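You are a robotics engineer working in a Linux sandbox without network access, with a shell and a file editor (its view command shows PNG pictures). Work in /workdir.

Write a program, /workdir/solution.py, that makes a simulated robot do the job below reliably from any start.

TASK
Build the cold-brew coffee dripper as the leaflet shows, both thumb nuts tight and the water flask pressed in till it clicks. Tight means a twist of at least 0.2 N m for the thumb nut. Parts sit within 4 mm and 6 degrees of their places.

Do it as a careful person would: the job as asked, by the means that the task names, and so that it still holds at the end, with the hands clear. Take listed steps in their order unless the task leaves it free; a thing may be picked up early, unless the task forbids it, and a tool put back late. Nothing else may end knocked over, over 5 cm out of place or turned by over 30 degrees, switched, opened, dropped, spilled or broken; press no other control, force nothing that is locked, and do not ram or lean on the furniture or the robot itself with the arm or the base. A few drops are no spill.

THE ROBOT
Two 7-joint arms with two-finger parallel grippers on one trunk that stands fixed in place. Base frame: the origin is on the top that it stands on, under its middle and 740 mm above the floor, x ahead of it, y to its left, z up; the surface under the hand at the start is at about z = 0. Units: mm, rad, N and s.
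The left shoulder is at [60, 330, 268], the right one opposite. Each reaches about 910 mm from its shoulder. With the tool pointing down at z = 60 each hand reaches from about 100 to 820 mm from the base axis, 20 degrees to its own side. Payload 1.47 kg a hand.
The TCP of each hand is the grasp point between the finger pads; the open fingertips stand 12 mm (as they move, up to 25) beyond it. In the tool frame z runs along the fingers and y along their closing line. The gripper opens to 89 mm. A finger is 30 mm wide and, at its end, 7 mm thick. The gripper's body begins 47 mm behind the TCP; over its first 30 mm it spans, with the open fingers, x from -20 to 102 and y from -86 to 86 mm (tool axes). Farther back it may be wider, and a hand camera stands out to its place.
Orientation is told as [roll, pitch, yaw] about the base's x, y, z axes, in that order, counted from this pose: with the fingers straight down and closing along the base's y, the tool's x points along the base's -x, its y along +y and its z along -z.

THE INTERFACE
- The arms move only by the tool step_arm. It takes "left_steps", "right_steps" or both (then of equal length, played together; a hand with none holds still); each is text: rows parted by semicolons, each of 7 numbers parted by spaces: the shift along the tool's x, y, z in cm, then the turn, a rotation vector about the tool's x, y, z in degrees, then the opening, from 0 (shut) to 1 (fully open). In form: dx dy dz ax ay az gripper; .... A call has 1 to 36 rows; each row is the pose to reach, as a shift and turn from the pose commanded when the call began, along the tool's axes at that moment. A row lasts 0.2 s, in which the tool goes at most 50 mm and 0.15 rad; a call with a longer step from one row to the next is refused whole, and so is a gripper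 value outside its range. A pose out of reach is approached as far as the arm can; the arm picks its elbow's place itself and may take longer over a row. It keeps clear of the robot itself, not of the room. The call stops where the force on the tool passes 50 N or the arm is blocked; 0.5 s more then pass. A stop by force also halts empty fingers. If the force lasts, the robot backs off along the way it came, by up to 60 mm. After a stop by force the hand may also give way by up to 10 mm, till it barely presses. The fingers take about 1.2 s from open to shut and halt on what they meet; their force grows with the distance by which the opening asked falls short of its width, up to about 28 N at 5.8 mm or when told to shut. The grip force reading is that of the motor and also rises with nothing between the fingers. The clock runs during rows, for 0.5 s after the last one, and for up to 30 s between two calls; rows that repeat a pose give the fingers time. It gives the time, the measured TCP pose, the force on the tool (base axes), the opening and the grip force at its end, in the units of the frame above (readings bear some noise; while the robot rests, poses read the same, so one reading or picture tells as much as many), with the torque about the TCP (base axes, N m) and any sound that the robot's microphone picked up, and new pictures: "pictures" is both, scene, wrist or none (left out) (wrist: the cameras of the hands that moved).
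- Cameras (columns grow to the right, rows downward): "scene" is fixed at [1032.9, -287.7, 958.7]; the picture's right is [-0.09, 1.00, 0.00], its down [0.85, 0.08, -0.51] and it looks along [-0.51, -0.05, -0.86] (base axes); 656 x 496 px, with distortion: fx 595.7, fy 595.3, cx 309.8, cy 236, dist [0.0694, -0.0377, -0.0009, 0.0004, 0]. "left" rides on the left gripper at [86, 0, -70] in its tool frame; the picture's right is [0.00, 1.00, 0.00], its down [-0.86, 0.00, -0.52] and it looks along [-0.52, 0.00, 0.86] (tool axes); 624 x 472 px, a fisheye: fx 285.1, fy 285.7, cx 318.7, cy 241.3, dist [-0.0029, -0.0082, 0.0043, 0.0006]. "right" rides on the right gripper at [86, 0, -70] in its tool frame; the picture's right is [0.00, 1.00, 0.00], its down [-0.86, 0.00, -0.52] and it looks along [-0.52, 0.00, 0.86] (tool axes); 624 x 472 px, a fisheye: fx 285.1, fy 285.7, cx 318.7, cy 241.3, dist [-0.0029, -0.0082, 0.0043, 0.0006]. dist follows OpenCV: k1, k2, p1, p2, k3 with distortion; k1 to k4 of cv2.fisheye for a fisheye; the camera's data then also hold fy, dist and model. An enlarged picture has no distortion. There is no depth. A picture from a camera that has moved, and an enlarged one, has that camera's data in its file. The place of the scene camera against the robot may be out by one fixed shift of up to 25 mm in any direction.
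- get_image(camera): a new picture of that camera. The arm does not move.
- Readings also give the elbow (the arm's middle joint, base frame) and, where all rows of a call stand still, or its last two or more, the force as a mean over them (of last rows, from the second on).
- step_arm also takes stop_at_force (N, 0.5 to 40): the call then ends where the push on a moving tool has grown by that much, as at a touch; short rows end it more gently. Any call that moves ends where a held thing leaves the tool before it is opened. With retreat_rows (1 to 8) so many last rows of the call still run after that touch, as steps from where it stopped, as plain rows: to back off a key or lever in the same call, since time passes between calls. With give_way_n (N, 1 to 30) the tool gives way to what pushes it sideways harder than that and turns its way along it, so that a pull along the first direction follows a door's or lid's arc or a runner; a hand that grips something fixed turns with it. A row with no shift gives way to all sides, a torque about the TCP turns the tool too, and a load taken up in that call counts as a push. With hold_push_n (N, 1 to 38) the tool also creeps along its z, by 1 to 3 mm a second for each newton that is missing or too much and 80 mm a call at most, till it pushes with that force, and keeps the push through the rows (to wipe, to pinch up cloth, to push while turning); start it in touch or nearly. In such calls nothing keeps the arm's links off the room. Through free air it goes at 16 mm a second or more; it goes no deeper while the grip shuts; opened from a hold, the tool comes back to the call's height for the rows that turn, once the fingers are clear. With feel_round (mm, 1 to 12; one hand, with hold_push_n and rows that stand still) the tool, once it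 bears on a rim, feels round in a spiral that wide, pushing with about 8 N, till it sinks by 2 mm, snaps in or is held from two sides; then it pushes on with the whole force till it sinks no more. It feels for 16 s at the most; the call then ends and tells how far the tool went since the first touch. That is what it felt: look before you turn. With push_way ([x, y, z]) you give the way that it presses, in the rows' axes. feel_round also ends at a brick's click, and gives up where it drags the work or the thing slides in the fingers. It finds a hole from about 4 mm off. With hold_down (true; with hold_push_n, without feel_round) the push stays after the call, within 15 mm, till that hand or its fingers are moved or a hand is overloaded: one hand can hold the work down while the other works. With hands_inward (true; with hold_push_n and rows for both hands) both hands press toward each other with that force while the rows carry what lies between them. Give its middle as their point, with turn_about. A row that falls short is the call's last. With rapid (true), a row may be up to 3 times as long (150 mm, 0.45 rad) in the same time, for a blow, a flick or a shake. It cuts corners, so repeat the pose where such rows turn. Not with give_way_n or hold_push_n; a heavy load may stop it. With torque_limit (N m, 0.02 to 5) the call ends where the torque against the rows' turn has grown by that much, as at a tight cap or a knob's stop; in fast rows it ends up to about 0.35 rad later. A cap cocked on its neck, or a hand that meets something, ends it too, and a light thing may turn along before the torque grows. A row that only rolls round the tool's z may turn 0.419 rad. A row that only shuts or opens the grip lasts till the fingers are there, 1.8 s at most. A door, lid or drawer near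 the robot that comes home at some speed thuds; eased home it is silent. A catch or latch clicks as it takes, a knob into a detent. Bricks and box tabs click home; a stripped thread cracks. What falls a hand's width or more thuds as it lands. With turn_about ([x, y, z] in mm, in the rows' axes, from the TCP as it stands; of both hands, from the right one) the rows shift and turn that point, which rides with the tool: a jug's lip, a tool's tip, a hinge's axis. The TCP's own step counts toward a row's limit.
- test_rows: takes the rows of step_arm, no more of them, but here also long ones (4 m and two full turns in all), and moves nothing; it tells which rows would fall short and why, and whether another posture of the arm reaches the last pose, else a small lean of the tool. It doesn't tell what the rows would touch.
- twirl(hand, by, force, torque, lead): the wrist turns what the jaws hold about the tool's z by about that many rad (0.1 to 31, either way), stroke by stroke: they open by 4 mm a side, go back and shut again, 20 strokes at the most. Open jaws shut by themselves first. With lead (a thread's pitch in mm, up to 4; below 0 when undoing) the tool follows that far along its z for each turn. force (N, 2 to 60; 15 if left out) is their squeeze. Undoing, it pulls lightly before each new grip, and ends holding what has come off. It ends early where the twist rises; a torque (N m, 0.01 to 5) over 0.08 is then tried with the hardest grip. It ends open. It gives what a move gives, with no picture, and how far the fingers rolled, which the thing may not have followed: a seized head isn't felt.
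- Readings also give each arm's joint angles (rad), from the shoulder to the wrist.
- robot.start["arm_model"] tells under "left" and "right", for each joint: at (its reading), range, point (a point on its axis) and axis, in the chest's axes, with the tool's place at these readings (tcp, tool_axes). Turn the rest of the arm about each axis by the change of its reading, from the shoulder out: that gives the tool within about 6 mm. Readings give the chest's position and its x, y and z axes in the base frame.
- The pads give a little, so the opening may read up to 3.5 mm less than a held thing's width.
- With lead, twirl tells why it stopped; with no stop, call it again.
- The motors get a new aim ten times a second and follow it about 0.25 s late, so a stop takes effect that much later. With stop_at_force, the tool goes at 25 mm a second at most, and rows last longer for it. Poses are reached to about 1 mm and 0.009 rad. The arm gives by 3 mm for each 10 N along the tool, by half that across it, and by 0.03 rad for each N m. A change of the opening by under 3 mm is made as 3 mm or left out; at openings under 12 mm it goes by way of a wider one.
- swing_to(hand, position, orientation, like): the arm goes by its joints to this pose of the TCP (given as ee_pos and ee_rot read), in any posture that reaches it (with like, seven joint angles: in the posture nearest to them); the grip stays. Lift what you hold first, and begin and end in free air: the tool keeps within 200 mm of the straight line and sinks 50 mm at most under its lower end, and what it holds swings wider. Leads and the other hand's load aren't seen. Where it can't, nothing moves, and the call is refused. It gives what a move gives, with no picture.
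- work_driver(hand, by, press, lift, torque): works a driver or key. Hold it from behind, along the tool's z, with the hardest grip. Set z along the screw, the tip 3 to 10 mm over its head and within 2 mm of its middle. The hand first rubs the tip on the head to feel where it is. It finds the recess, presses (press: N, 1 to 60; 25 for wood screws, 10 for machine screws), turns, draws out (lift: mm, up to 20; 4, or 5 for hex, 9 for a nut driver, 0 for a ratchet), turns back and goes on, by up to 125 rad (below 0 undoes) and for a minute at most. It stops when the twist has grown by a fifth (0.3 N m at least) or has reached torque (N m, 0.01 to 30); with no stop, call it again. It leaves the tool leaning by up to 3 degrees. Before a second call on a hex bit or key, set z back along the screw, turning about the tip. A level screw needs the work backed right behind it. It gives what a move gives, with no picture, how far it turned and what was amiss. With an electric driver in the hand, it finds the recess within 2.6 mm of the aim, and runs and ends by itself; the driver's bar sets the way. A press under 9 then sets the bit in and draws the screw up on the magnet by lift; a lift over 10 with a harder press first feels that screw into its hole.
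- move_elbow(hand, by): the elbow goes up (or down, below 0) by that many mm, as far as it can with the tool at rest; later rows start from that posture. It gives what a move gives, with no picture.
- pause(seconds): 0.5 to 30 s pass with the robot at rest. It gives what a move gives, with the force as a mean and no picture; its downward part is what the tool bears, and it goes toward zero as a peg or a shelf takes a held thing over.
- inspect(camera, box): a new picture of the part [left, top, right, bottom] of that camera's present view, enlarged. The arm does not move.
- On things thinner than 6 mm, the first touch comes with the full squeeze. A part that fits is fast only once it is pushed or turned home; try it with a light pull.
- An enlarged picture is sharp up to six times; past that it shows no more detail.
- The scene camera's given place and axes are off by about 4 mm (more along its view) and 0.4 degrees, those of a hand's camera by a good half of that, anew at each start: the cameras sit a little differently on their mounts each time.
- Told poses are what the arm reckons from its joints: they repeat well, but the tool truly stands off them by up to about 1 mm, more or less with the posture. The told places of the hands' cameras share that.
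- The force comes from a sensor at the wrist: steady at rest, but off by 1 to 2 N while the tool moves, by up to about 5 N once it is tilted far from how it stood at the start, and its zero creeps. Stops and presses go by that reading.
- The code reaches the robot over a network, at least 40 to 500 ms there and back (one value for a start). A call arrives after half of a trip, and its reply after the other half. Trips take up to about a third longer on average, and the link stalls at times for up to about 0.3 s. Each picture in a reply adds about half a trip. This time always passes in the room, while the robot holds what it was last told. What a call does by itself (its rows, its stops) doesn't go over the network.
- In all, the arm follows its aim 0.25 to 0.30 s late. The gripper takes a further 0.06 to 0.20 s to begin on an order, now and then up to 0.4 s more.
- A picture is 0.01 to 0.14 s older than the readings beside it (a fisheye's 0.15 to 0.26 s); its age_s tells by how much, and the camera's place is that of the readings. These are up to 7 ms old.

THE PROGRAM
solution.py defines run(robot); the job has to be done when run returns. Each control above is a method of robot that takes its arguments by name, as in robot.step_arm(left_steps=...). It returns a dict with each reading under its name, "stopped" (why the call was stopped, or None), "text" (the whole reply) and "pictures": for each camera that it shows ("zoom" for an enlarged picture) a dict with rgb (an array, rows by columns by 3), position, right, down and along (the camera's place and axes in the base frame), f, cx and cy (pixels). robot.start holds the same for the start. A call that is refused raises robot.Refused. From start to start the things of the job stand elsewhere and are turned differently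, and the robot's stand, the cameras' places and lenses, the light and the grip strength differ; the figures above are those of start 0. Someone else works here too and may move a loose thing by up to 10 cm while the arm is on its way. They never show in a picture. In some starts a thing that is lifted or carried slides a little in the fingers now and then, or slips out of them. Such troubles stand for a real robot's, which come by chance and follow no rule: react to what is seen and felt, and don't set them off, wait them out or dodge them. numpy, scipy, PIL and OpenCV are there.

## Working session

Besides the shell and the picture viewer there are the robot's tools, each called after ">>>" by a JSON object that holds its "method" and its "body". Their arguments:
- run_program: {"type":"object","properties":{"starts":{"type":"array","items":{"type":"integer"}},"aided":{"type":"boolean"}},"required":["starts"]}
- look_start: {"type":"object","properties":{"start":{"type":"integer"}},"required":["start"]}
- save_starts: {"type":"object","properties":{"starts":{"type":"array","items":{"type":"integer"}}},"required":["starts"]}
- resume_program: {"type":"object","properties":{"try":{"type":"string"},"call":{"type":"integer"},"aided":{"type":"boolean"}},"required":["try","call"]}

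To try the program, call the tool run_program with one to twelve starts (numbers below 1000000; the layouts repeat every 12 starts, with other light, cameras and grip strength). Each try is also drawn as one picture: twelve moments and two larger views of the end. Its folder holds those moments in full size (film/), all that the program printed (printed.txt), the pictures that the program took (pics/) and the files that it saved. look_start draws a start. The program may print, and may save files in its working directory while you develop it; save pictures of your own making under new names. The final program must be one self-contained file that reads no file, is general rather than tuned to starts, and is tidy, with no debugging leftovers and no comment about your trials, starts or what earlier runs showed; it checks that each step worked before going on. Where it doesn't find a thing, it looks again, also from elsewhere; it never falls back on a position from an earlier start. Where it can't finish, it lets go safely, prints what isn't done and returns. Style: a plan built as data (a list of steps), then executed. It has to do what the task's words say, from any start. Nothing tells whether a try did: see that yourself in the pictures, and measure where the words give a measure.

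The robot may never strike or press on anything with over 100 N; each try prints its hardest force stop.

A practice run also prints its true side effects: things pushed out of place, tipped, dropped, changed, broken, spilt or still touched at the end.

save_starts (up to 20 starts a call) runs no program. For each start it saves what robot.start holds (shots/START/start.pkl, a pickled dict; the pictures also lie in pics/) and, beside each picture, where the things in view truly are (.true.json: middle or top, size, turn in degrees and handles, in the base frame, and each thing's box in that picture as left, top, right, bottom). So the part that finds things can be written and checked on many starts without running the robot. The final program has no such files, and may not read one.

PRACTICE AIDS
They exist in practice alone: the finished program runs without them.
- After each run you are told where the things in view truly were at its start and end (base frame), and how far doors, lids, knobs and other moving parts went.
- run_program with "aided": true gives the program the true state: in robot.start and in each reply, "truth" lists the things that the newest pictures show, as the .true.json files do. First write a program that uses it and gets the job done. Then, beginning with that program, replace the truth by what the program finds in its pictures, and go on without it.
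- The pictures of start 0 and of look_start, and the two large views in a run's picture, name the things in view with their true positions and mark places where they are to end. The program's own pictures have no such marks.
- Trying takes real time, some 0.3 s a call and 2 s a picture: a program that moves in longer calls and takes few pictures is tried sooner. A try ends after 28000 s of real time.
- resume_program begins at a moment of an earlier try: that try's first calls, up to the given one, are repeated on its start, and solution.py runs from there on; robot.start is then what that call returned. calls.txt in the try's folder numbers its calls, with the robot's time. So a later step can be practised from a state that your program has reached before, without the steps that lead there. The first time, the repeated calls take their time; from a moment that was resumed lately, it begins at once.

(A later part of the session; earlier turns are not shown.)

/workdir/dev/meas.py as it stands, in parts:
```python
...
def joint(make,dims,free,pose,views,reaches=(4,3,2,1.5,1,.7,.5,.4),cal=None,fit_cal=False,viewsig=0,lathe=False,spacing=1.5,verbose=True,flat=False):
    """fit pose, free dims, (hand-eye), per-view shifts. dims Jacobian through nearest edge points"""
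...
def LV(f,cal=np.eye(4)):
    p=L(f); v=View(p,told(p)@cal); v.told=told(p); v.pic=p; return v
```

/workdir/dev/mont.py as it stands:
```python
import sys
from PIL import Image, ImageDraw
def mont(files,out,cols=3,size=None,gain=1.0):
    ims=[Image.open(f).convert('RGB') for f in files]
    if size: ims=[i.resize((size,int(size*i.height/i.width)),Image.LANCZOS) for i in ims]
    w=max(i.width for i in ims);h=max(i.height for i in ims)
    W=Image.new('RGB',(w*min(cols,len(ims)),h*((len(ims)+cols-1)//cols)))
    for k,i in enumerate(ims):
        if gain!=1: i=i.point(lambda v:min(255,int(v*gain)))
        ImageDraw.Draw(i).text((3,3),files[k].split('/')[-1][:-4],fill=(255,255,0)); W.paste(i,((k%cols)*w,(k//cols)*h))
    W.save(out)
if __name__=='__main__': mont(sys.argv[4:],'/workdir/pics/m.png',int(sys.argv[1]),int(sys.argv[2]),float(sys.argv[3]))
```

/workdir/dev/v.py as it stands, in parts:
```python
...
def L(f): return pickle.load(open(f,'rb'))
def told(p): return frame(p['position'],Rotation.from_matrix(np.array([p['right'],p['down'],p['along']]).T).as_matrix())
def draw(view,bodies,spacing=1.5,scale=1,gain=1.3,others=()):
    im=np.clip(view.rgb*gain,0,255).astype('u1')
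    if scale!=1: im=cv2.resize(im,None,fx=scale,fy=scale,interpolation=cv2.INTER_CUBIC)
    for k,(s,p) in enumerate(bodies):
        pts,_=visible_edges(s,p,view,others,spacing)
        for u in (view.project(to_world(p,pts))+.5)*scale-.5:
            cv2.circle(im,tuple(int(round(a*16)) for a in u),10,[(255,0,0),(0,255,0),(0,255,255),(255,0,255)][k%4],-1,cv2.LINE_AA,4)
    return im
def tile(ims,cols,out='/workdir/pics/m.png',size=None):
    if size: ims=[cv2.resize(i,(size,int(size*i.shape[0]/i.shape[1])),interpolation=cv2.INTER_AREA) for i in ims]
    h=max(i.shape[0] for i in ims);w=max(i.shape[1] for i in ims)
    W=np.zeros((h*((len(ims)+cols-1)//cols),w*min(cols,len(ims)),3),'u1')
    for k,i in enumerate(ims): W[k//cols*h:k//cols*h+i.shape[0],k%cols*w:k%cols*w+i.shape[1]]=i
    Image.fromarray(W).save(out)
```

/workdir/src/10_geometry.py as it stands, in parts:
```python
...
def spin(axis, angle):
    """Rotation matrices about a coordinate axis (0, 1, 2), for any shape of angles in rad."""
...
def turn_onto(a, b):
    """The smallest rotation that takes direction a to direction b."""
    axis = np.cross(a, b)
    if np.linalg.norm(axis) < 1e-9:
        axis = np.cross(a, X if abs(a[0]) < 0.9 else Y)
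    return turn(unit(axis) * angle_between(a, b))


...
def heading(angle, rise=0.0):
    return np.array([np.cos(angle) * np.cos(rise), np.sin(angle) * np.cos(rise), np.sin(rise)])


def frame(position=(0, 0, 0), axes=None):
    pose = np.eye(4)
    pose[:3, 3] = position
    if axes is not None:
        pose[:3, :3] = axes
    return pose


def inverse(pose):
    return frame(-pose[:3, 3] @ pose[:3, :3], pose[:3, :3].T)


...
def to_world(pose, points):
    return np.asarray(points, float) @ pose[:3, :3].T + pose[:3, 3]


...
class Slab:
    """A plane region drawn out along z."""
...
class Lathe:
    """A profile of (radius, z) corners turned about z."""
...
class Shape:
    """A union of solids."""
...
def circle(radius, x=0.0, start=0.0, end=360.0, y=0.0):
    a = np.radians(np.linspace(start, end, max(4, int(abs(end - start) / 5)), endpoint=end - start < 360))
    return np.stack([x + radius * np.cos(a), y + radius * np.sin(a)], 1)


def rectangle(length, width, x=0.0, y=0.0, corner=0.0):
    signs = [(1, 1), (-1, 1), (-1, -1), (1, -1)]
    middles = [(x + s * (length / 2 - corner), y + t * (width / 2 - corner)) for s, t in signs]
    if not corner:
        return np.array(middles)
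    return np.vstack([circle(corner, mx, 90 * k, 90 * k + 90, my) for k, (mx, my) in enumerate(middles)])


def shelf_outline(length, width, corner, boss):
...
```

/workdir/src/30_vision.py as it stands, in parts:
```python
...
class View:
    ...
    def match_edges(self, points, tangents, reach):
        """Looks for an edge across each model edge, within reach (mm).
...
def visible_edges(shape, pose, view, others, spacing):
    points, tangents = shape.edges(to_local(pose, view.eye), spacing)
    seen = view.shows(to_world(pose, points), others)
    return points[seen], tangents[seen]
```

>>> {"method": "run_program", "body": {"starts": [10,9], "aided": true}}

```text
start 10: the program ran to its end; ended at 170 s after 132 calls; force stops 0; side effects: none; picture: runs/007_start10/film.png
truly, at the start (base frame, mm): stepped post middle [438.0, -184.0, 27.0], turned 58.0 degrees; stepped post middle [484.0, -138.0, 27.0], turned 58.0 degrees; small carafe middle [210.0, -170.0, 50.0], turned -126.0 degrees; wide shelf middle [509.0, -396.0, 24.0], turned -135.0 degrees; grounds glass middle [331.0, 0.0, 46.0], turned -36.0 degrees; drip sieve middle [172.0, 92.0, 27.0], turned -72.0 degrees; narrow shelf middle [587.0, -474.0, 24.0], turned -135.0 degrees; drip valve middle [330.0, 96.0, 23.0], turned -34.0 degrees; flask lid middle [163.0, -252.0, 22.0], turned 40.0 degrees; thumb nut middle [673.0, -348.0, 19.0], turned -8.0 degrees; thumb nut middle [722.0, -411.0, 19.0], turned 24.0 degrees; water flask middle [117.0, -101.0, 40.0], turned 134.0 degrees; dripper leaflet middle [343.0, -680.0, 133.0], turned 135.0 degrees; dripper parts board middle [396.0, -226.0, 20.0], turned 135.0 degrees; dripper plinth middle [354.0, -269.0, 30.0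], turned 135.0 degrees
truly, at the end (base frame, mm): stepped post middle [438.0, -184.0, 27.0], turned 58.0 degrees; stepped post middle [484.0, -138.0, 27.0], turned 58.0 degrees; small carafe middle [210.0, -170.0, 50.0], turned -126.0 degrees; wide shelf middle [509.0, -396.0, 24.0], turned -135.0 degrees; grounds glass middle [331.0, 0.0, 46.0], turned -36.0 degrees; drip sieve middle [172.0, 92.0, 27.0], turned -72.0 degrees; narrow shelf middle [587.0, -474.0, 24.0], turned -135.0 degrees; drip valve middle [330.0, 96.0, 23.0], turned -34.0 degrees; flask lid middle [163.0, -252.0, 22.0], turned 40.0 degrees; thumb nut middle [673.0, -348.0, 19.0], turned -8.0 degrees; thumb nut middle [722.0, -411.0, 19.0], turned 24.0 degrees; water flask middle [117.0, -101.0, 40.0], turned 134.0 degrees; dripper leaflet middle [343.0, -680.0, 133.0], turned 135.0 degrees; dripper plinth middle [354.0, -269.0, 30.0], turned 135.0 degrees; dripper parts board middle [396.0, -226.0, 20.0], turned 135.0 degrees
8 2.66] None [ 0.  -0.4  0.2] 103.5
swing left [ 358. -265.  258.] [ 1.09  0.72 -0.05  0.94  0.15  1.45  1.83] [ 1.08  0.72 -0.02  0.94  0.13  1.45  1.83] None [ 0.5  0.1 -0.8] 106.6
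swing left [ 409. -214.  243.] [0.82 0.59 0.04 1.26 0.47 1.3  1.5 ] [0.83 0.59 0.02 1.25 0.47 1.3  1.51] None [-0.4 -0.1 -0. ] 109.3
no ik [ 396.16138668 -269.          253.50103535]
swing left [292.  58. 190.] [ 0.97 -0.32 -0.03  2.48 -0.18  1.01  1.83] [ 0.94 -0.32  0.01  2.48 -0.17  1.01  1.82] None [-0.   0.7  0.3] 113.0
swing left [410.  96. 179.] [0.41 0.36 0.03 1.74 0.25 1.64 0.38] [0.43 0.36 0.01 1.73 0.26 1.64 0.38] None [0.4 0.2 0.3] 116.8
swing left [362. 184. 171.] [-0.07 -0.21  0.09  2.53  0.76  1.23  0.82] [-0.06 -0.22  0.08  2.53  0.76  1.22  0.83] None [-0.3  0.5 -0.1] 120.1
swing left [377.  49. 185.] [ 0.81  0.35 -0.08  1.7  -0.    1.64 -0.06] [ 0.8   0.35 -0.06  1.7  -0.01  1.64 -0.05] None [-0.4  0.1 -0.1] 123.3
swing left [290. 129. 190.] [ 1.28 -0.47 -0.33  2.57  2.68 -0.6   0.58] [ 1.28 -0.47 -0.32  2.57  2.66 -0.6   0.61] None [-0.8  0.2 -0.1] 128.6
swing left [293. -38. 213.] [ 1.37 -0.07 -0.3   2.16 -0.18  1.1   1.95] [ 1.24 -0.07 -0.17  2.16 -0.16  1.1   1.94] None [ 0.1  0.2 -0.3] 134.0
swing left [411.   0. 202.] [0.56 0.51 0.02 1.46 0.33 1.72 0.54] [0.56 0.5  0.03 1.46 0.33 1.72 0.55] None [-0.1  0.3 -0.3] 137.8
swing left [363.  88. 194.] [ 0.21 -0.21  0.09  2.48  0.87  1.11  1.02] [ 0.22 -0.21  0.09  2.48  0.87  1.11  1.02] None [ 0.1  0.4 -0.3] 141.1
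swing left [378. -47. 208.] [ 0.86  0.6  -0.02  1.26  0.04  1.84  0.06] [0.85 0.6  0.   1.26 0.03 1.84 0.07] None [ 0.   0.4 -0.6] 144.7
swing left [291.  33. 213.] [ 1.01 -0.61 -0.07  2.8  -0.31  0.51 -2.67] [ 1.02 -0.61 -0.09  2.8  -0.32  0.52 -2.66] None [-0.4 -0.  -0.1] 150.0
refused [ 172.24659189 -207.75340811  216.93649598] it found no way there; nothing moved
swing left [ 290. -170.  206.] [0.87 0.6  0.07 1.32 0.47 1.62 0.86] [0.87 0.61 0.07 1.32 0.47 1.62 0.86] None [-0.1 -0.3 -0.6] 156.2
swing left [242. -82. 198.] [ 1.14 -0.22 -0.16  2.53  1.05  0.63  1.38] [ 1.09 -0.22 -0.11  2.53  1.06  0.64  1.38] None [-0.5  0.3  0.5] 159.9
refused [  79.24659189 -138.75340811  206.93649598] it found no way there; nothing moved
swing left [ 197. -101.  196.] [0.86 0.23 0.14 1.91 0.51 1.41 0.82] [0.88 0.23 0.13 1.91 0.51 1.41 0.82] None [-0.2  0.3 -0.4] 163.0
swing left [149. -13. 188.] [ 0.54 -0.15  0.15  2.62 -1.97 -0.78 -2.15] [ 0.56 -0.15  0.13  2.62 -1.97 -0.78 -2.15] None [-0.2  0.2  0.1] 168.6

start 9: the program ran to its end; ended at 144 s after 87 calls; force stops 0; side effects: none; picture: runs/007_start9/film.png
truly, at the start (base frame, mm): stepped post middle [438.0, -184.0, 27.0], turned 55.0 degrees; stepped post middle [484.0, -138.0, 27.0], turned 55.0 degrees; small carafe middle [137.0, -255.0, 42.0], turned -99.0 degrees; wide shelf middle [509.0, -396.0, 24.0], turned -135.0 degrees; grounds glass middle [157.0, 156.0, 28.0], turned 46.0 degrees; drip sieve middle [340.0, 29.0, 31.0], turned 12.0 degrees; narrow shelf middle [587.0, -474.0, 24.0], turned -135.0 degrees; drip valve middle [255.0, 9.0, 34.0], turned -139.0 degrees; flask lid middle [78.0, -183.0, 20.0], turned -169.0 degrees; thumb nut middle [774.0, -427.0, 8.0], turned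 11.0 degrees; thumb nut middle [607.0, -149.0, 8.0], turned 83.0 degrees; water flask middle [306.0, -76.0, 40.0], turned -53.0 degrees; dripper parts board middle [396.0, -226.0, 20.0], turned 135.0 degrees; dripper plinth middle [354.0, -269.0, 30.0], turned 135.0 degrees
truly, at the end (base frame, mm): stepped post middle [438.0, -184.0, 27.0], turned 55.0 degrees; stepped post middle [484.0, -138.0, 27.0], turned 55.0 degrees; small carafe middle [137.0, -255.0, 42.0], turned -99.0 degrees; wide shelf middle [509.0, -396.0, 24.0], turned -135.0 degrees; grounds glass middle [157.0, 156.0, 28.0], turned 46.0 degrees; drip sieve middle [340.0, 29.0, 31.0], turned 12.0 degrees; narrow shelf middle [587.0, -474.0, 24.0], turned -135.0 degrees; drip valve middle [255.0, 9.0, 34.0], turned -139.0 degrees; flask lid middle [78.0, -183.0, 20.0], turned -169.0 degrees; thumb nut middle [774.0, -427.0, 8.0], turned 11.0 degrees; thumb nut middle [607.0, -149.0, 8.0], turned 83.0 degrees; water flask middle [306.0, -76.0, 40.0], turned -53.0 degrees; dripper plinth middle [354.0, -269.0, 30.0], turned 135.0 degrees; dripper parts board middle [396.0, -226.0, 20.0], turned 135.0 degrees; dripper leaflet middle [348.0, -666.0, 133.0], turned 140.0 degrees
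 -0.2  0.4] 56.2
swing left [189. 244. 176.] [-0.3  -0.14 -0.13  2.73 -2.61 -1.16 -2.71] [-0.21 -0.14 -0.22  2.73 -2.62 -1.16 -2.7 ] None [-0.3  0.4 -0.2] 63.2
swing left [204. 109. 190.] [ 0.81 -0.18  0.11  2.34  0.09  1.54  0.1 ] [ 0.73 -0.18  0.2   2.34  0.09  1.54  0.09] None [-0.8  0.4 -0.5] 69.3
refused [117.15405969 189.43471382 195.37041044] it found no way there; nothing moved
swing left [302.  -9. 198.] [ 0.83 -0.12  0.18  2.26 -0.14  1.04  1.87] [ 0.7  -0.12  0.3   2.26 -0.11  1.03  1.85] None [ 0.1 -0.  -0.1] 74.4
swing left [420.  29. 187.] [ 0.58  0.49 -0.06  1.52  0.33  1.7   0.46] [ 0.55  0.48 -0.03  1.53  0.32  1.7   0.47] None [-0.2  0.1  0.5] 78.9
swing left [372. 117. 179.] [ 0.11 -0.17  0.11  2.48  0.84  1.13  0.94] [ 0.12 -0.18  0.1   2.48  0.84  1.13  0.95] None [-0.4  0.6 -0.4] 82.9
swing left [387. -18. 193.] [ 0.82  0.54 -0.01  1.39  0.02  1.76  0.02] [0.8  0.54 0.02 1.39 0.   1.77 0.02] None [-0.1  0.2  0.1] 87.0
swing left [300.  62. 198.] [ 1.49 -0.26 -0.42  2.38  2.66 -0.61  0.7 ] [ 1.46 -0.26 -0.39  2.38  2.68 -0.6   0.69] None [-0.9  0.2  0. ] 93.0
swing left [217. -29. 201.] [ 1.12 -0.18  0.1   2.31 -0.13  1.08  2.07] [ 1.07 -0.18  0.14  2.31 -0.12  1.08  2.06] None [ 0.3  0.1 -0.2] 99.0
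swing left [335.   9. 190.] [ 0.67  0.28 -0.02  1.82  0.38  1.58  0.54] [0.64 0.29 0.01 1.82 0.37 1.58 0.55] None [-0.3 -0.1  0. ] 103.7
swing left [287.  97. 182.] [ 0.36 -0.47  0.    2.74  0.87  1.06  1.06] [ 0.36 -0.47  0.01  2.74  0.88  1.06  1.06] None [ 0.2  0.4 -0. ] 107.5
swing left [302. -38. 196.] [ 0.95  0.39 -0.01  1.61  0.09  1.69  0.14] [0.9  0.4  0.06 1.61 0.07 1.69 0.15] None [ 0.  -0.3 -0.7] 111.7
swing left [215.  42. 201.] [ 1.4  -0.3  -0.02  2.45  2.65 -0.67  1.02] [ 1.37 -0.3   0.01  2.45  2.67 -0.67  1.  ] None [-0.2  0.2 -0.1] 117.5
swing left [ 268. -114.  207.] [ 1.3   0.13 -0.11  1.94 -0.13  1.13  2.03] [ 1.19  0.13 -0.    1.94 -0.14  1.13  2.04] None [ 0.8  0.4 -0.2] 123.5
swing left [386. -76. 196.] [0.68 0.61 0.03 1.33 0.39 1.71 0.66] [0.66 0.6  0.06 1.33 0.38 1.7  0.67] None [-0.3 -0.5  0.4] 127.9
swing left [338.  12. 188.] [ 0.62 -0.17 -0.06  2.48  0.95  0.92  1.14] [ 0.57 -0.17 -0.02  2.48  0.96  0.92  1.14] None [ 0.   0.6 -0.4] 132.0
swing left [ 353. -123.  202.] [0.95 0.84 0.01 0.88 0.09 1.97 0.18] [0.94 0.83 0.04 0.89 0.07 1.96 0.19] None [-0.6 -0.  -0.3] 136.7
swing left [266. -43. 207.] [ 1.08 -0.37  0.03  2.63 -0.38  0.47 -2.43] [ 1.07 -0.37  0.04  2.64 -0.38  0.47 -2.43] None [-0.2  0.4 -0.6] 142.5
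```

```bash
ls /workdir/runs
```

```text
002_start1
003_start0
005_start0
006_start0
007_start10
007_start9
```

```bash
cd /workdir/dev
cat > m2.py <<'E'
from meas import *
def plinth(l,w,c,h,s,sx,ri,ro,rh):
    return Shape(Slab([rectangle(l,w,corner=c),rectangle(s,s,sx),rectangle(s,s,-sx)],-h,0),Lathe([(ri,0),(ro,0),(ro,rh),(ri,rh)]))
D=dict(l=210,w=110,c=12,h=33,s=17,sx=75,ri=30.2,ro=34,rh=4)
C={}
for s in (10,9):
  for h in 'rl':
    vs=[LV(f) for f in sorted(glob.glob(f'../runs/007_start{s}/{h}cal?.pkl'))]
    pose=frame([354,-269,45],spin(2,np.radians(135)))
    pose,_,cal=joint(plinth,D,[],pose,vs,fit_cal=True,reaches=(7,6,5,4,3,2),verbose=False,spacing=3)
    print(s,h,len(vs))
    pose,_,cal=joint(plinth,D,['w','c','h','s','sx','ri','ro','rh'] if h=='r' else [],pose,vs,cal=cal,fit_cal=True,viewsig=.3,reaches=(2,1.5,1.5,1,.7,.7))
    C[s,h]=cal; C[s,h,'p']=pose
    R=Rotation.from_euler('xyz',vs[0].pic['read'][('right' if h=='r' else 'left')+'_ee_rot']).as_matrix()@np.diag([-1,1,-1]); T=frame(vs[0].pic['read'][('right' if h=='r' else 'left')+'_ee_pos'],R)
    print('  told',(inverse(T)@vs[0].told)[:3,3],'true',(inverse(T)@vs[0].told@cal)[:3].round(4).tolist())
pickle.dump(C,open('cal7.pkl','wb'))
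E
python3 m2.py; cd ../runs; python3 ../dev/mont.py 5 390 1.3 007_start10/valve[0-2].png 007_start10/lid?.png 007_start9/glass[0-3].png 007_start10/carafe1.png 007_start10/stud[01].png 007_start10/foot2.png 007_start10/nut1.png 007_start9/flask0.png
```

```text
10 r 5
pose [ 354.888 -268.907   45.264] [ -0.056  -0.012 134.97 ] inl 0.86 medres px 0.21
cal [-0.238 -0.794 -0.997] [-0.387 -0.325  0.202]
off [[0.11, 0.18, -0.06], [-0.16, 0.08, -0.01], [-0.06, -0.13, -0.07], [0.24, -0.04, -0.16], [-0.13, -0.09, 0.31]]
w=109.99(0.07) c=12.64(0.19) h=31.31(0.22) s=16.23(0.09) sx=75.25(0.06) ri=30.10(0.03) ro=34.04(0.04) rh=4.31(0.10)
  told [ 84.498   0.487 -71.204] true [[-0.0044, -0.8531, -0.5217, 85.6927], [1.0, -0.0012, -0.0064, 0.2483], [0.0048, -0.5218, 0.8531, -71.6489]]
10 l 4
pose [ 354.287 -268.653   44.657] [ -0.029  -0.065 135.163] inl 0.89 medres px 0.24
cal [-1.97  -0.066 -2.53 ] [-0.096 -0.074 -0.295]
off [[-0.08, -0.03, -0.07], [0.14, 0.01, -0.12], [0.04, -0.06, 0.1], [-0.1, 0.08, 0.09]]
  told [ 84.909   0.503 -70.412] true [[0.0054, -0.8557, -0.5174, 86.2669], [1.0, 0.007, -0.0011, -1.4684], [0.0045, -0.5174, 0.8557, -72.5473]]
9 r 5
pose [ 352.215 -269.742   45.643] [  0.05   -0.068 135.228] inl 0.89 medres px 0.17
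cal [-1.707 -1.268 -0.731] [-0.078  0.102 -0.158]
off [[0.12, 0.02, 0.09], [0.09, 0.06, -0.0], [-0.03, 0.07, 0.03], [0.05, -0.15, -0.16], [-0.24, -0.01, 0.04]]
w=110.00(0.06) c=12.59(0.19) h=32.17(0.19) s=16.41(0.08) sx=75.21(0.06) ri=30.13(0.03) ro=34.00(0.03) rh=4.28(0.09)
  told [ 85.419  -1.405 -71.088] true [[0.0028, -0.8558, -0.5173, 86.8823], [1.0, 0.0019, 0.0023, -3.1111], [-0.001, -0.5173, 0.8558, -71.0585]]
9 l 4
pose [ 353.112 -269.318   44.955] [  0.033  -0.176 135.376] inl 0.89 medres px 0.24
cal [ 1.536  1.267 -5.55 ] [-0.077  0.057  0.176]
off [[-0.06, -0.07, 0.05], [0.19, 0.06, 0.02], [-0.08, -0.03, 0.06], [-0.05, 0.04, -0.13]]
  told [ 84.933  -0.915 -70.665] true [[-0.0021, -0.8557, -0.5174, 86.7132], [1.0, -0.0034, 0.0017, 0.6167], [-0.0032, -0.5174, 0.8557, -76.0734]]
```

View /workdir/pics/m.png

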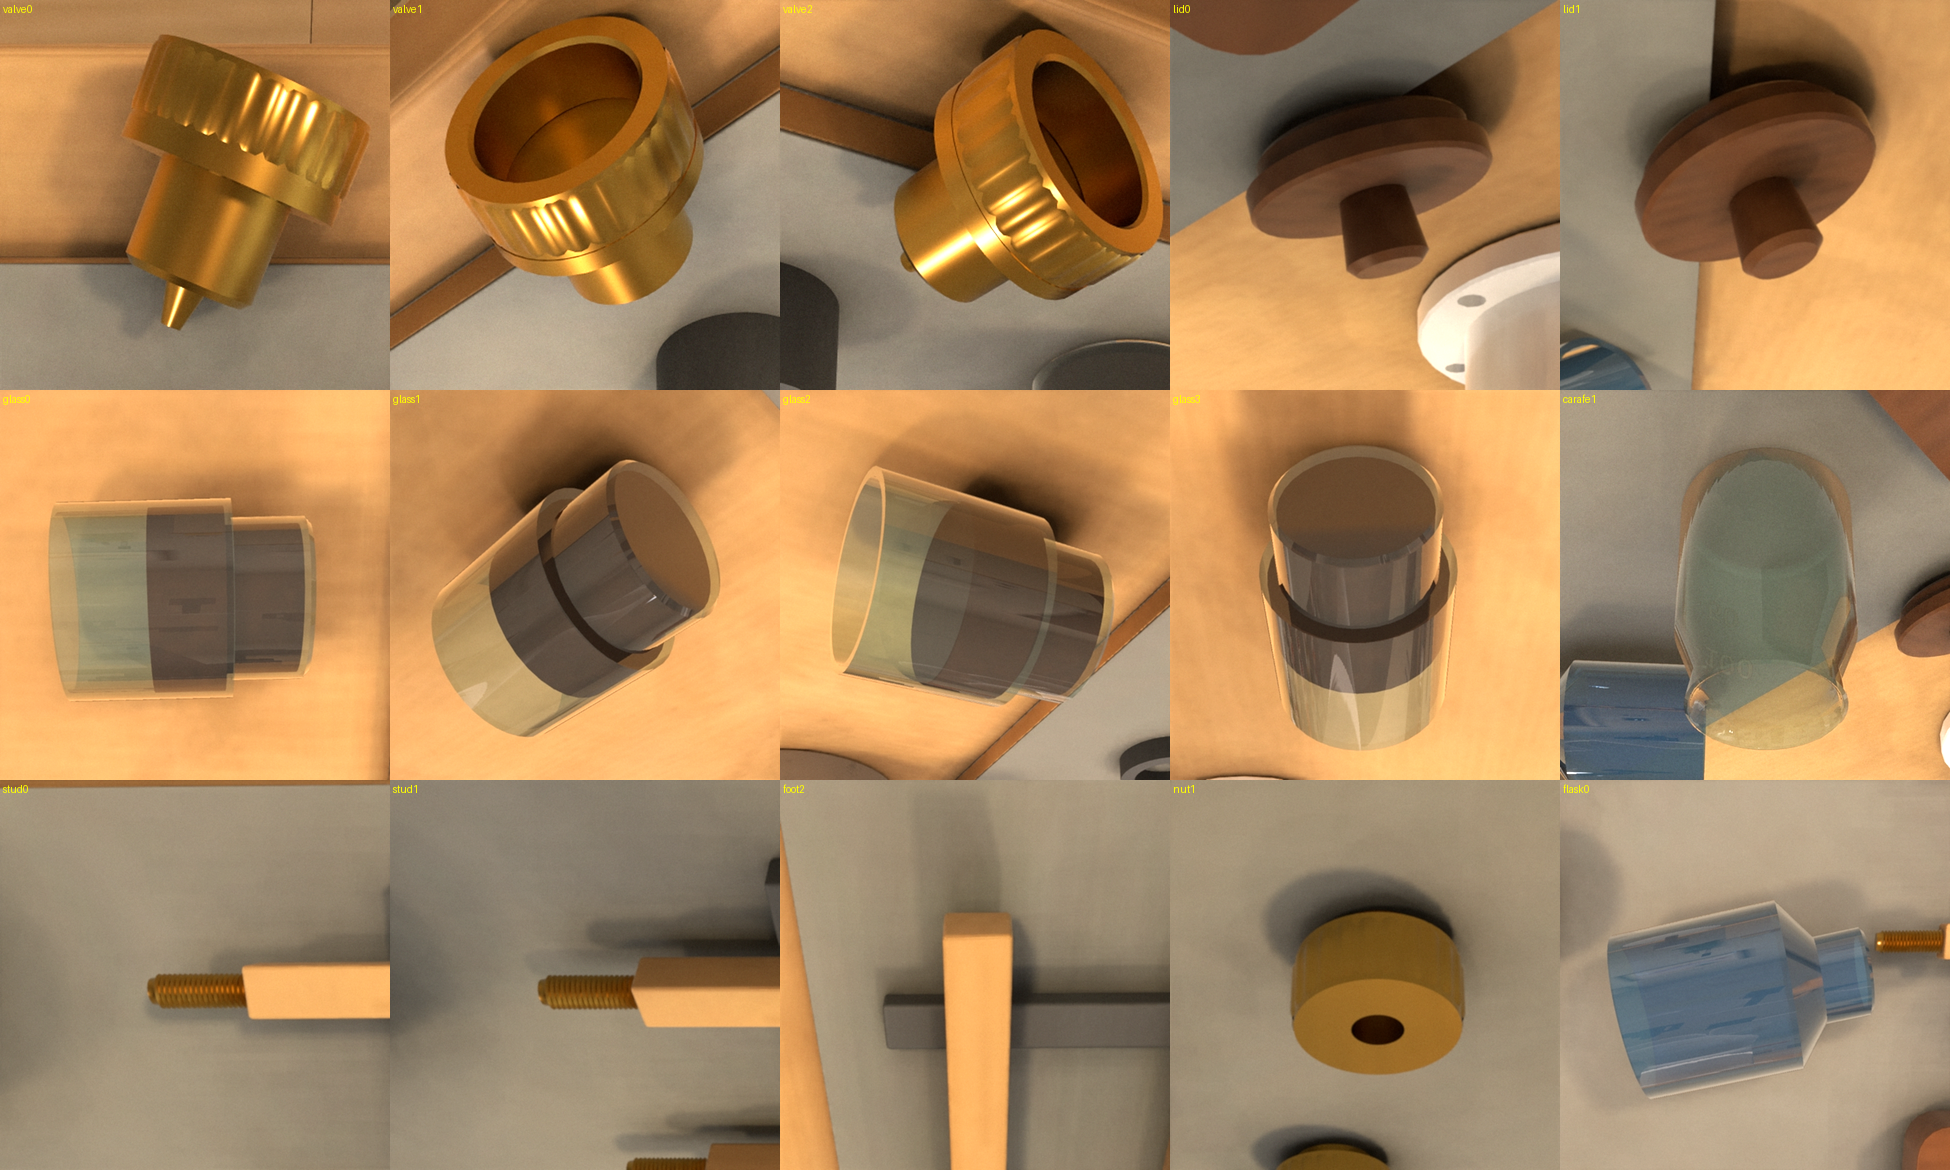

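```bash
cd /workdir/dev; cat > m3.py <<'E'
from meas import *
C=L('cal7.pkl'); C[0,'r']=L('cal0r.pkl')
def sphere(n):
    k=np.arange(n)+.5; z=1-2*k/n; a=k*np.pi*(3-5**.5); r=np.sqrt(1-z*z); return np.stack([r*np.cos(a),r*np.sin(a),z],1)
def score(shape,pose,vs,reach):
    s=[]
    for v in vs:
        p,t=visible_edges(shape,pose,v,(),3)
        if len(p)<5: continue
        n,d,px,w=v.match_edges(to_world(pose,p),t@pose[:3,:3].T,reach); s.append(np.mean(w*np.exp(-(d/reach*2)**2)))
    return np.mean(s)
def init(shape,c,tilt,vs):
    best=[]
    for az in np.arange(0,360,10) if tilt else [0]:
        R=turn_onto(Z,heading(np.radians(az),np.radians(90-tilt))); P=frame(np.array(c)-R@shape.middle,R)
        best.append((score(shape,P,vs,3),P))
    return max(best,key=lambda b:b[0])[1]
def V(run,pat,cal): return [LV(f,cal) for f in sorted(glob.glob(f'../runs/{run}/{pat}.pkl'))]
M={}
def valve(n,rs,zs,rc,ri,d,H): return Shape(Lathe([(0,0),(1.5,0),(3,n),(rs,n),(rs,zs),(rc,zs),(rc,H),(ri,H),(ri,H-d),(0,H-d)]))
M['valve']=valve,dict(n=8,rs=12,zs=27,rc=20.5,ri=15.3,d=15,H=46),[('007_start10','valve?',(10,'l'),[330,96,23],95),('007_start9','valve?',(9,'l'),[255,9,34],0)]
def flask(rn,zn,zb,r,ri,H): return Shape(Lathe([(0,0),(rn,0),(rn,zn),(r,zb),(r,H),(ri,H),(ri,zb+2),(0,zb+2)],plain=(6,)))
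M['flask']=flask,dict(rn=15,zn=17,zb=27,r=29,ri=26.5,H=85),[('007_start9','flask?',(9,'l'),[306,-76,40],90)]
def glass(rf,zf,r,ri,zc,H): return Shape(Lathe([(0,0),(rf,0),(rf,zf),(r,zf),(r,H),(ri,H),(ri,zc),(0,zc)]))
M['glass']=glass,dict(rf=22,zf=22,r=27.5,ri=24.5,zc=44,H=70),[('007_start9','glass?',(9,'l'),[157,156,28],90),('007_start10','glass?',(10,'l'),[331,0,46],0)]
def carafe(r,zb,rn,zn,rl,H): return Shape(Lathe([(0,0),(r,0),(r,zb),(rn,zn),(rl,H),(rl-2,H),(rn-2,zn),(r-2,zb),(r-2,3),(0,3)],plain=(2,3,6,7,8)))
M['carafe']=carafe,dict(r=29,zb=52,rn=21.5,zn=68,rl=23.5,H=79),[('007_start10','carafe?',(10,'l'),[210,-170,50],0)]
def lid(rp,zp,r,zd,rk,rt,H): return Shape(Lathe([(0,0),(rp,0),(rp,zp),(r,zp),(r,zd-1),(r-1,zd),(rk,zd),(rt,H-2),(rt-2,H),(0,H)],plain=(5,)))
M['lid']=lid,dict(rp=26,zp=7,r=29,zd=13,rk=8,rt=9,H=30),[('007_start10','lid?',(10,'r'),[163,-252,22],20)]
def sieve(r,zd,rs,zk,rk,H): return Shape(Lathe([(0,0),(r,0),(r,zd),(rs,zd),(rs,zk),(rk,zk),(rk,H-1),(rk-1,H),(0,H)]))
M['sieve']=sieve,dict(r=23,zd=3,rs=3,zk=24,rk=7.5,H=40),[('007_start9','sieve?',(9,'l'),[340,29,31],0)]
def nut(r,ri,H): return Shape(Lathe([(ri,0),(r,0),(r,H),(ri,H)]))
M['nut']=nut,dict(r=13,ri=4.1,H=16),[('007_start10','nut?',(10,'r'),[673,-348,19],0)]
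if __name__=='__main__':
  ims=[]
  for n in sys.argv[1:]:
    mk,D,sets=M[n]
    for run,pat,ck,c,tilt in sets:
        vs=V(run,pat,C[ck]); print(n,run,len(vs))
        P=init(mk(**D),c,tilt,vs)
        P,_,_=joint(mk,D,[],P,vs,cal=C[ck],lathe=True,reaches=(4,3,2,2),verbose=False)
        P,D2,_=joint(mk,D,list(D),P,vs,cal=C[ck],lathe=True,reaches=(1.5,1.5,1.5,1.5,1,1,.6,.5,.4),viewsig=.3,spacing=1)
        ims+=[draw(v,[(mk(**D2),P)],2) for v in vs[:2]]
  tile(ims,4,size=480)
E
python3 m3.py valve flask glass carafe lid sieve nut | grep -v '^off'
```

```text
valve 007_start10 5
pose [309.915  86.749  24.693] [-105.468   69.575  -81.626] inl 0.67 medres px 0.38
n=9.60(0.07) rs=12.81(0.02) zs=28.05(0.08) rc=20.73(0.02) ri=16.26(0.02) d=16.15(0.08) H=46.16(0.08)
valve 007_start9 5
pose [254.524   8.281  10.394] [-0.014  0.221 -0.001] inl 0.66 medres px 0.39
n=9.42(0.24) rs=12.64(0.04) zs=27.94(0.23) rc=20.78(0.02) ri=15.49(0.02) d=13.12(0.04) H=46.37(0.24)
flask 007_start9 5
pose [ 340.347 -100.082   39.916] [-89.741 -59.991  56.048] inl 0.78 medres px 0.26
rn=15.02(0.03) zn=15.88(0.05) zb=26.96(0.05) r=28.98(0.03) ri=26.49(0.05) H=84.23(0.08)
glass 007_start9 4
pose [180.764 131.922  27.89 ] [-89.75  -50.017  46.008] inl 0.8 medres px 0.24
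rf=22.51(0.03) zf=20.56(0.04) r=27.44(0.03) ri=24.87(0.08) zc=43.71(3.16) H=68.80(0.08)
glass 007_start10 5
pose [331.708  -0.081  12.417] [-0.012  0.061 -0.   ] inl 0.83 medres px 0.23
rf=22.49(0.04) zf=20.50(0.08) r=27.53(0.03) ri=24.97(0.03) zc=43.70(0.09) H=68.55(0.09)
carafe 007_start10 2
pose [ 207.591 -170.962   11.546] [-0.382  2.023 -0.018] inl 0.44 medres px 0.7
r=29.32(0.07) zb=50.48(0.33) rn=22.19(0.11) zn=69.44(0.40) rl=23.98(0.06) H=78.79(0.19)
lid 007_start10 2
pose [ 166.809 -249.114    8.234] [ 14.135 -13.426  -1.94 ] inl 0.75 medres px 0.26
rp=26.20(0.11) zp=6.88(0.08) r=29.01(0.08) zd=12.92(0.08) rk=7.87(0.05) rt=9.95(0.04) H=29.98(0.11)
sieve 007_start9 5
pose [339.762  27.895  12.164] [ 0.139  0.246 -0.004] inl 0.62 medres px 0.34
r=22.88(0.02) zd=2.03(0.04) rs=3.00(0.02) zk=23.14(0.05) rk=8.03(0.01) H=39.23(0.05)
nut 007_start10 3
pose [ 674.448 -347.883   12.199] [-0.035 -0.052  0.003] inl 0.66 medres px 0.34
r=13.71(0.03) ri=4.27(0.03) H=15.52(0.07)
```

View /workdir/pics/m.png

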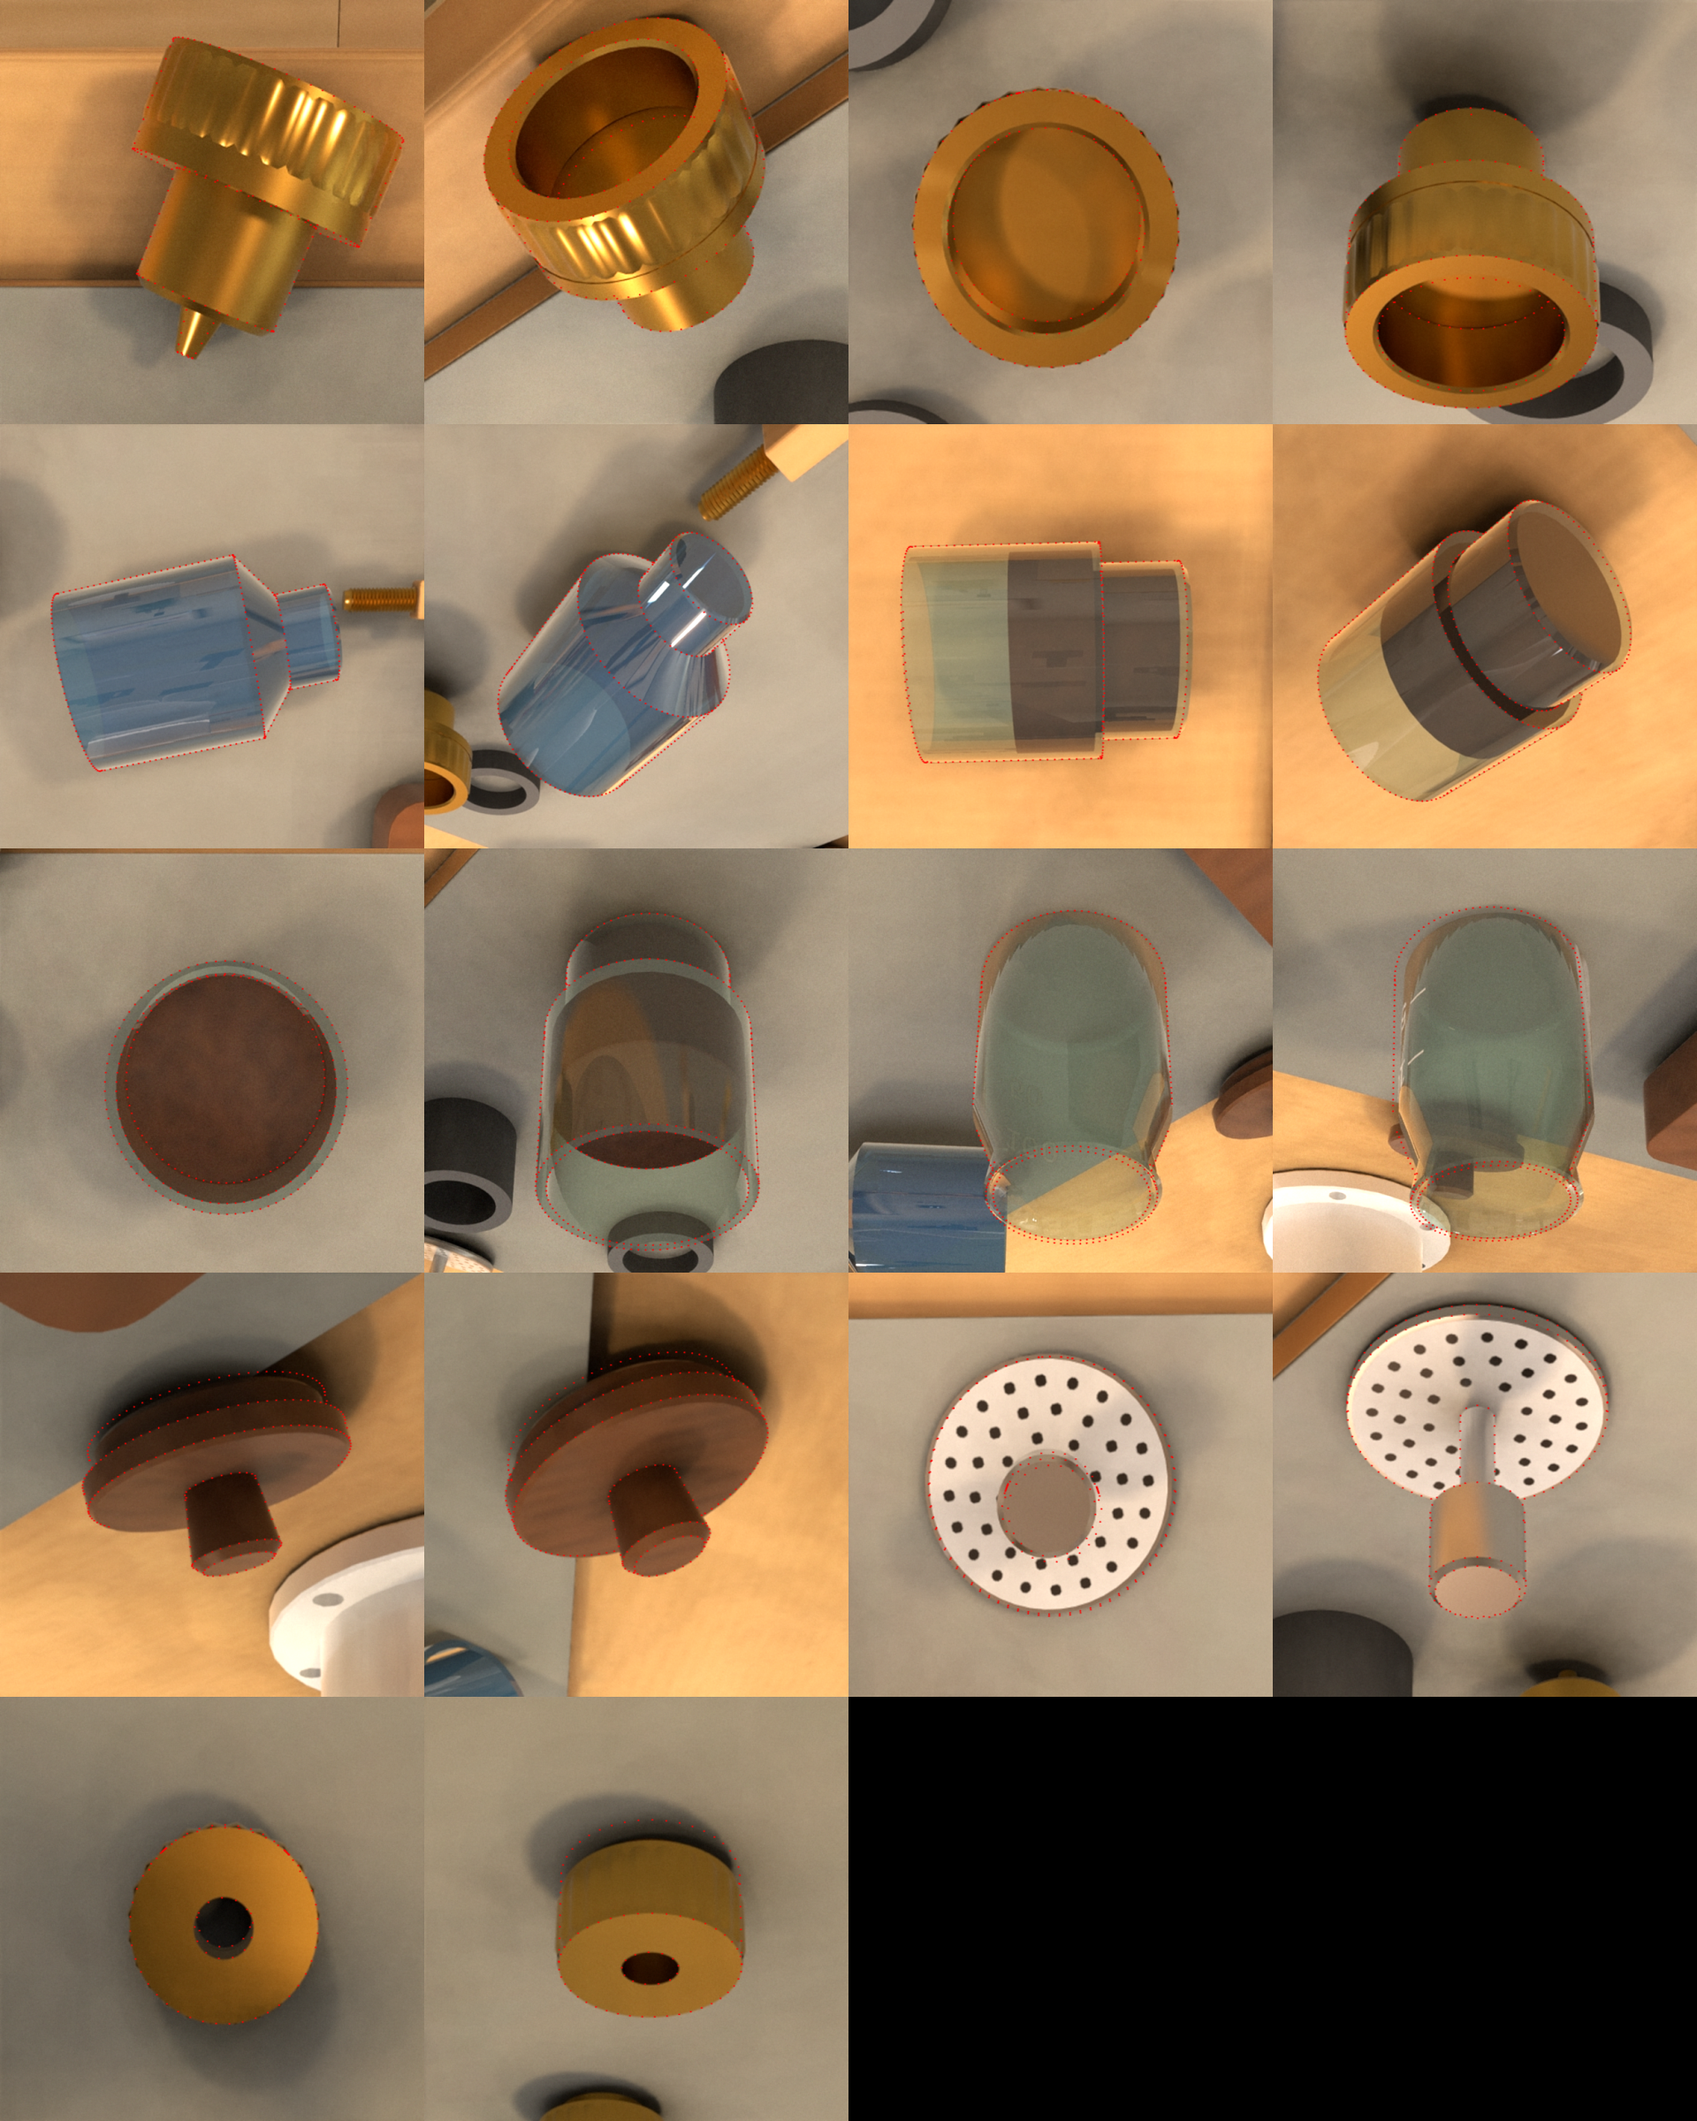

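```bash
cd /workdir/dev; cat > m4.py <<'E'
from m3 import *
def nut(r,ri,zc,H): return Shape(Lathe([(ri,0),(9,0),(9,zc),(r,zc),(r,H),(ri,H)]))
def lid(rp,zp,r,zd,rk,rt,zt,H): return Shape(Lathe([(0,0),(rp,0),(rp,zp),(r,zp),(r,zd-1),(r-1,zd),(rk,zd),(rt,zt),(rt-2,H),(0,H)],plain=(5,)))
def shelf(l,w,c,boss,hole,sx,s,t): return Shape(Slab([shelf_outline(l,w,c,boss),circle(hole),rectangle(s,s,sx),rectangle(s,s,-sx)],0,t))
def shelf2(l,w,c,boss,hole,sx,s,t): return Shape(Slab([shelf_outline(l,w,c,boss),circle(hole),circle(s,sx),circle(s,-sx)],0,t))
def post(a,b,z1,z2,r,H): return Shape(Slab([rectangle(a,a)],0,z1),Slab([rectangle(b,b)],z1,z2),Lathe([(0,z2),(r,z2),(r,H-1.2),(r-1.2,H),(0,H)],plain=(1,)))
ims=[]
def do(mk,D,P,vs,cal,free=None,lathe=False,show=(0,1),r0=(4,3,2,2)):
    P,_,_=joint(mk,D,[],P,vs,cal=cal,lathe=lathe,reaches=r0,verbose=False)
    P,D2,_=joint(mk,D,free or list(D),P,vs,cal=cal,lathe=lathe,reaches=(1.5,1.5,1.5,1.5,1,1,.6,.5,.4),viewsig=.3,spacing=1)
    ims.extend(draw(vs[k],[(mk(**D2),P)],2) for k in show)
c=C[10,'r']
do(nut,dict(r=13.6,ri=4.2,zc=3,H=16),frame([674,-348,11.5]),V('007_start10','nut?',c),c,['r','ri','zc'],True,(1,))
do(lid,dict(rp=26,zp=5,r=29,zd=13,rk=8,rt=10,zt=28,H=30),frame([166.8,-249.1,8.2],Rotation.from_euler('xyz',[14.1,-13.4,-2],degrees=True).as_matrix()),V('007_start10','lid?',c),c,['rp','zp','r','zd','rk','rt','zt'],True,(0,),(1,))
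do(shelf,dict(l=190,w=34,c=8,boss=37,hole=23,sx=75,s=14,t=10),frame([509,-396,19],spin(2,np.pi/4)),V('007_start10','wide?',c),c,show=(1,))
do(shelf2,dict(l=190,w=34,c=8,boss=27,hole=13.5,sx=75,s=4.7,t=10),frame([587,-474,19],spin(2,np.pi/4)),V('007_start10','narrow?',c),c,show=(1,))
a=heading(np.radians(135)); R=np.stack([np.cross(Z,a),Z,a],1)
do(post,dict(a=16,b=13,z1=124,z2=223,r=4,H=246),frame(np.array([484,-138,27])-123*a,R),V('007_start10','post?',c)+V('007_start10','stud?',c)+V('007_start10','foot?',c),c,show=(1,5))
c=C[0,'r']
vs=V('005_start0','carafe',c)+V('006_start0','cal[467]',c); mk,D,_=M['carafe']; D=dict(r=29,zb=50,rn=22,zn=69,rl=24,H=79)
do(mk,D,init(mk(**D),[196.5,-309.5,44.5],13,vs),vs,c,None,True,(0,1))
tile(ims,4,size=480)
E
python3 m4.py | grep -v '^off'
```

```text
pose [ 674.487 -347.885   11.706] [-0.062 -0.068 -0.001] inl 0.73 medres px 0.28
r=13.71(0.03) ri=4.27(0.03) zc=3.86(0.04)
pose [ 166.74  -249.08     8.192] [ 14.144 -13.412  -2.003] inl 0.64 medres px 0.27
rp=26.30(0.13) zp=4.64(0.08) r=29.01(0.07) zd=12.92(0.05) rk=7.88(0.05) rt=9.94(0.04) zt=27.95(0.05)
pose [ 510.384 -396.338   19.796] [ 0.003 -0.009 44.939] inl 0.87 medres px 0.23
l=190.11(0.25) w=33.98(0.07) c=8.52(0.20) boss=36.94(0.05) hole=23.32(0.04) sx=75.27(0.10) s=12.95(0.08) t=9.26(0.08)
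pose [ 588.133 -474.207   19.726] [-0.151  0.028 44.937] inl 0.9 medres px 0.21
l=190.17(0.25) w=33.98(0.06) c=8.51(0.20) boss=26.94(0.05) hole=13.41(0.04) sx=75.30(0.12) s=4.50(0.06) t=9.33(0.08)
pose [ 572.354 -225.069   27.463] [  89.942   -1.976 -135.053] inl 0.82 medres px 0.29
a=15.97(0.03) b=11.91(0.03) z1=123.99(0.20) z2=221.93(0.20) r=3.60(0.03) H=246.25(0.20)
pose [ 200.794 -304.54     7.985] [ 7.969 -6.968 -0.293] inl 0.62 medres px 0.55
r=28.83(0.07) zb=50.43(0.42) rn=21.96(0.12) zn=68.25(0.41) rl=23.99(0.07) H=77.99(0.18)
```

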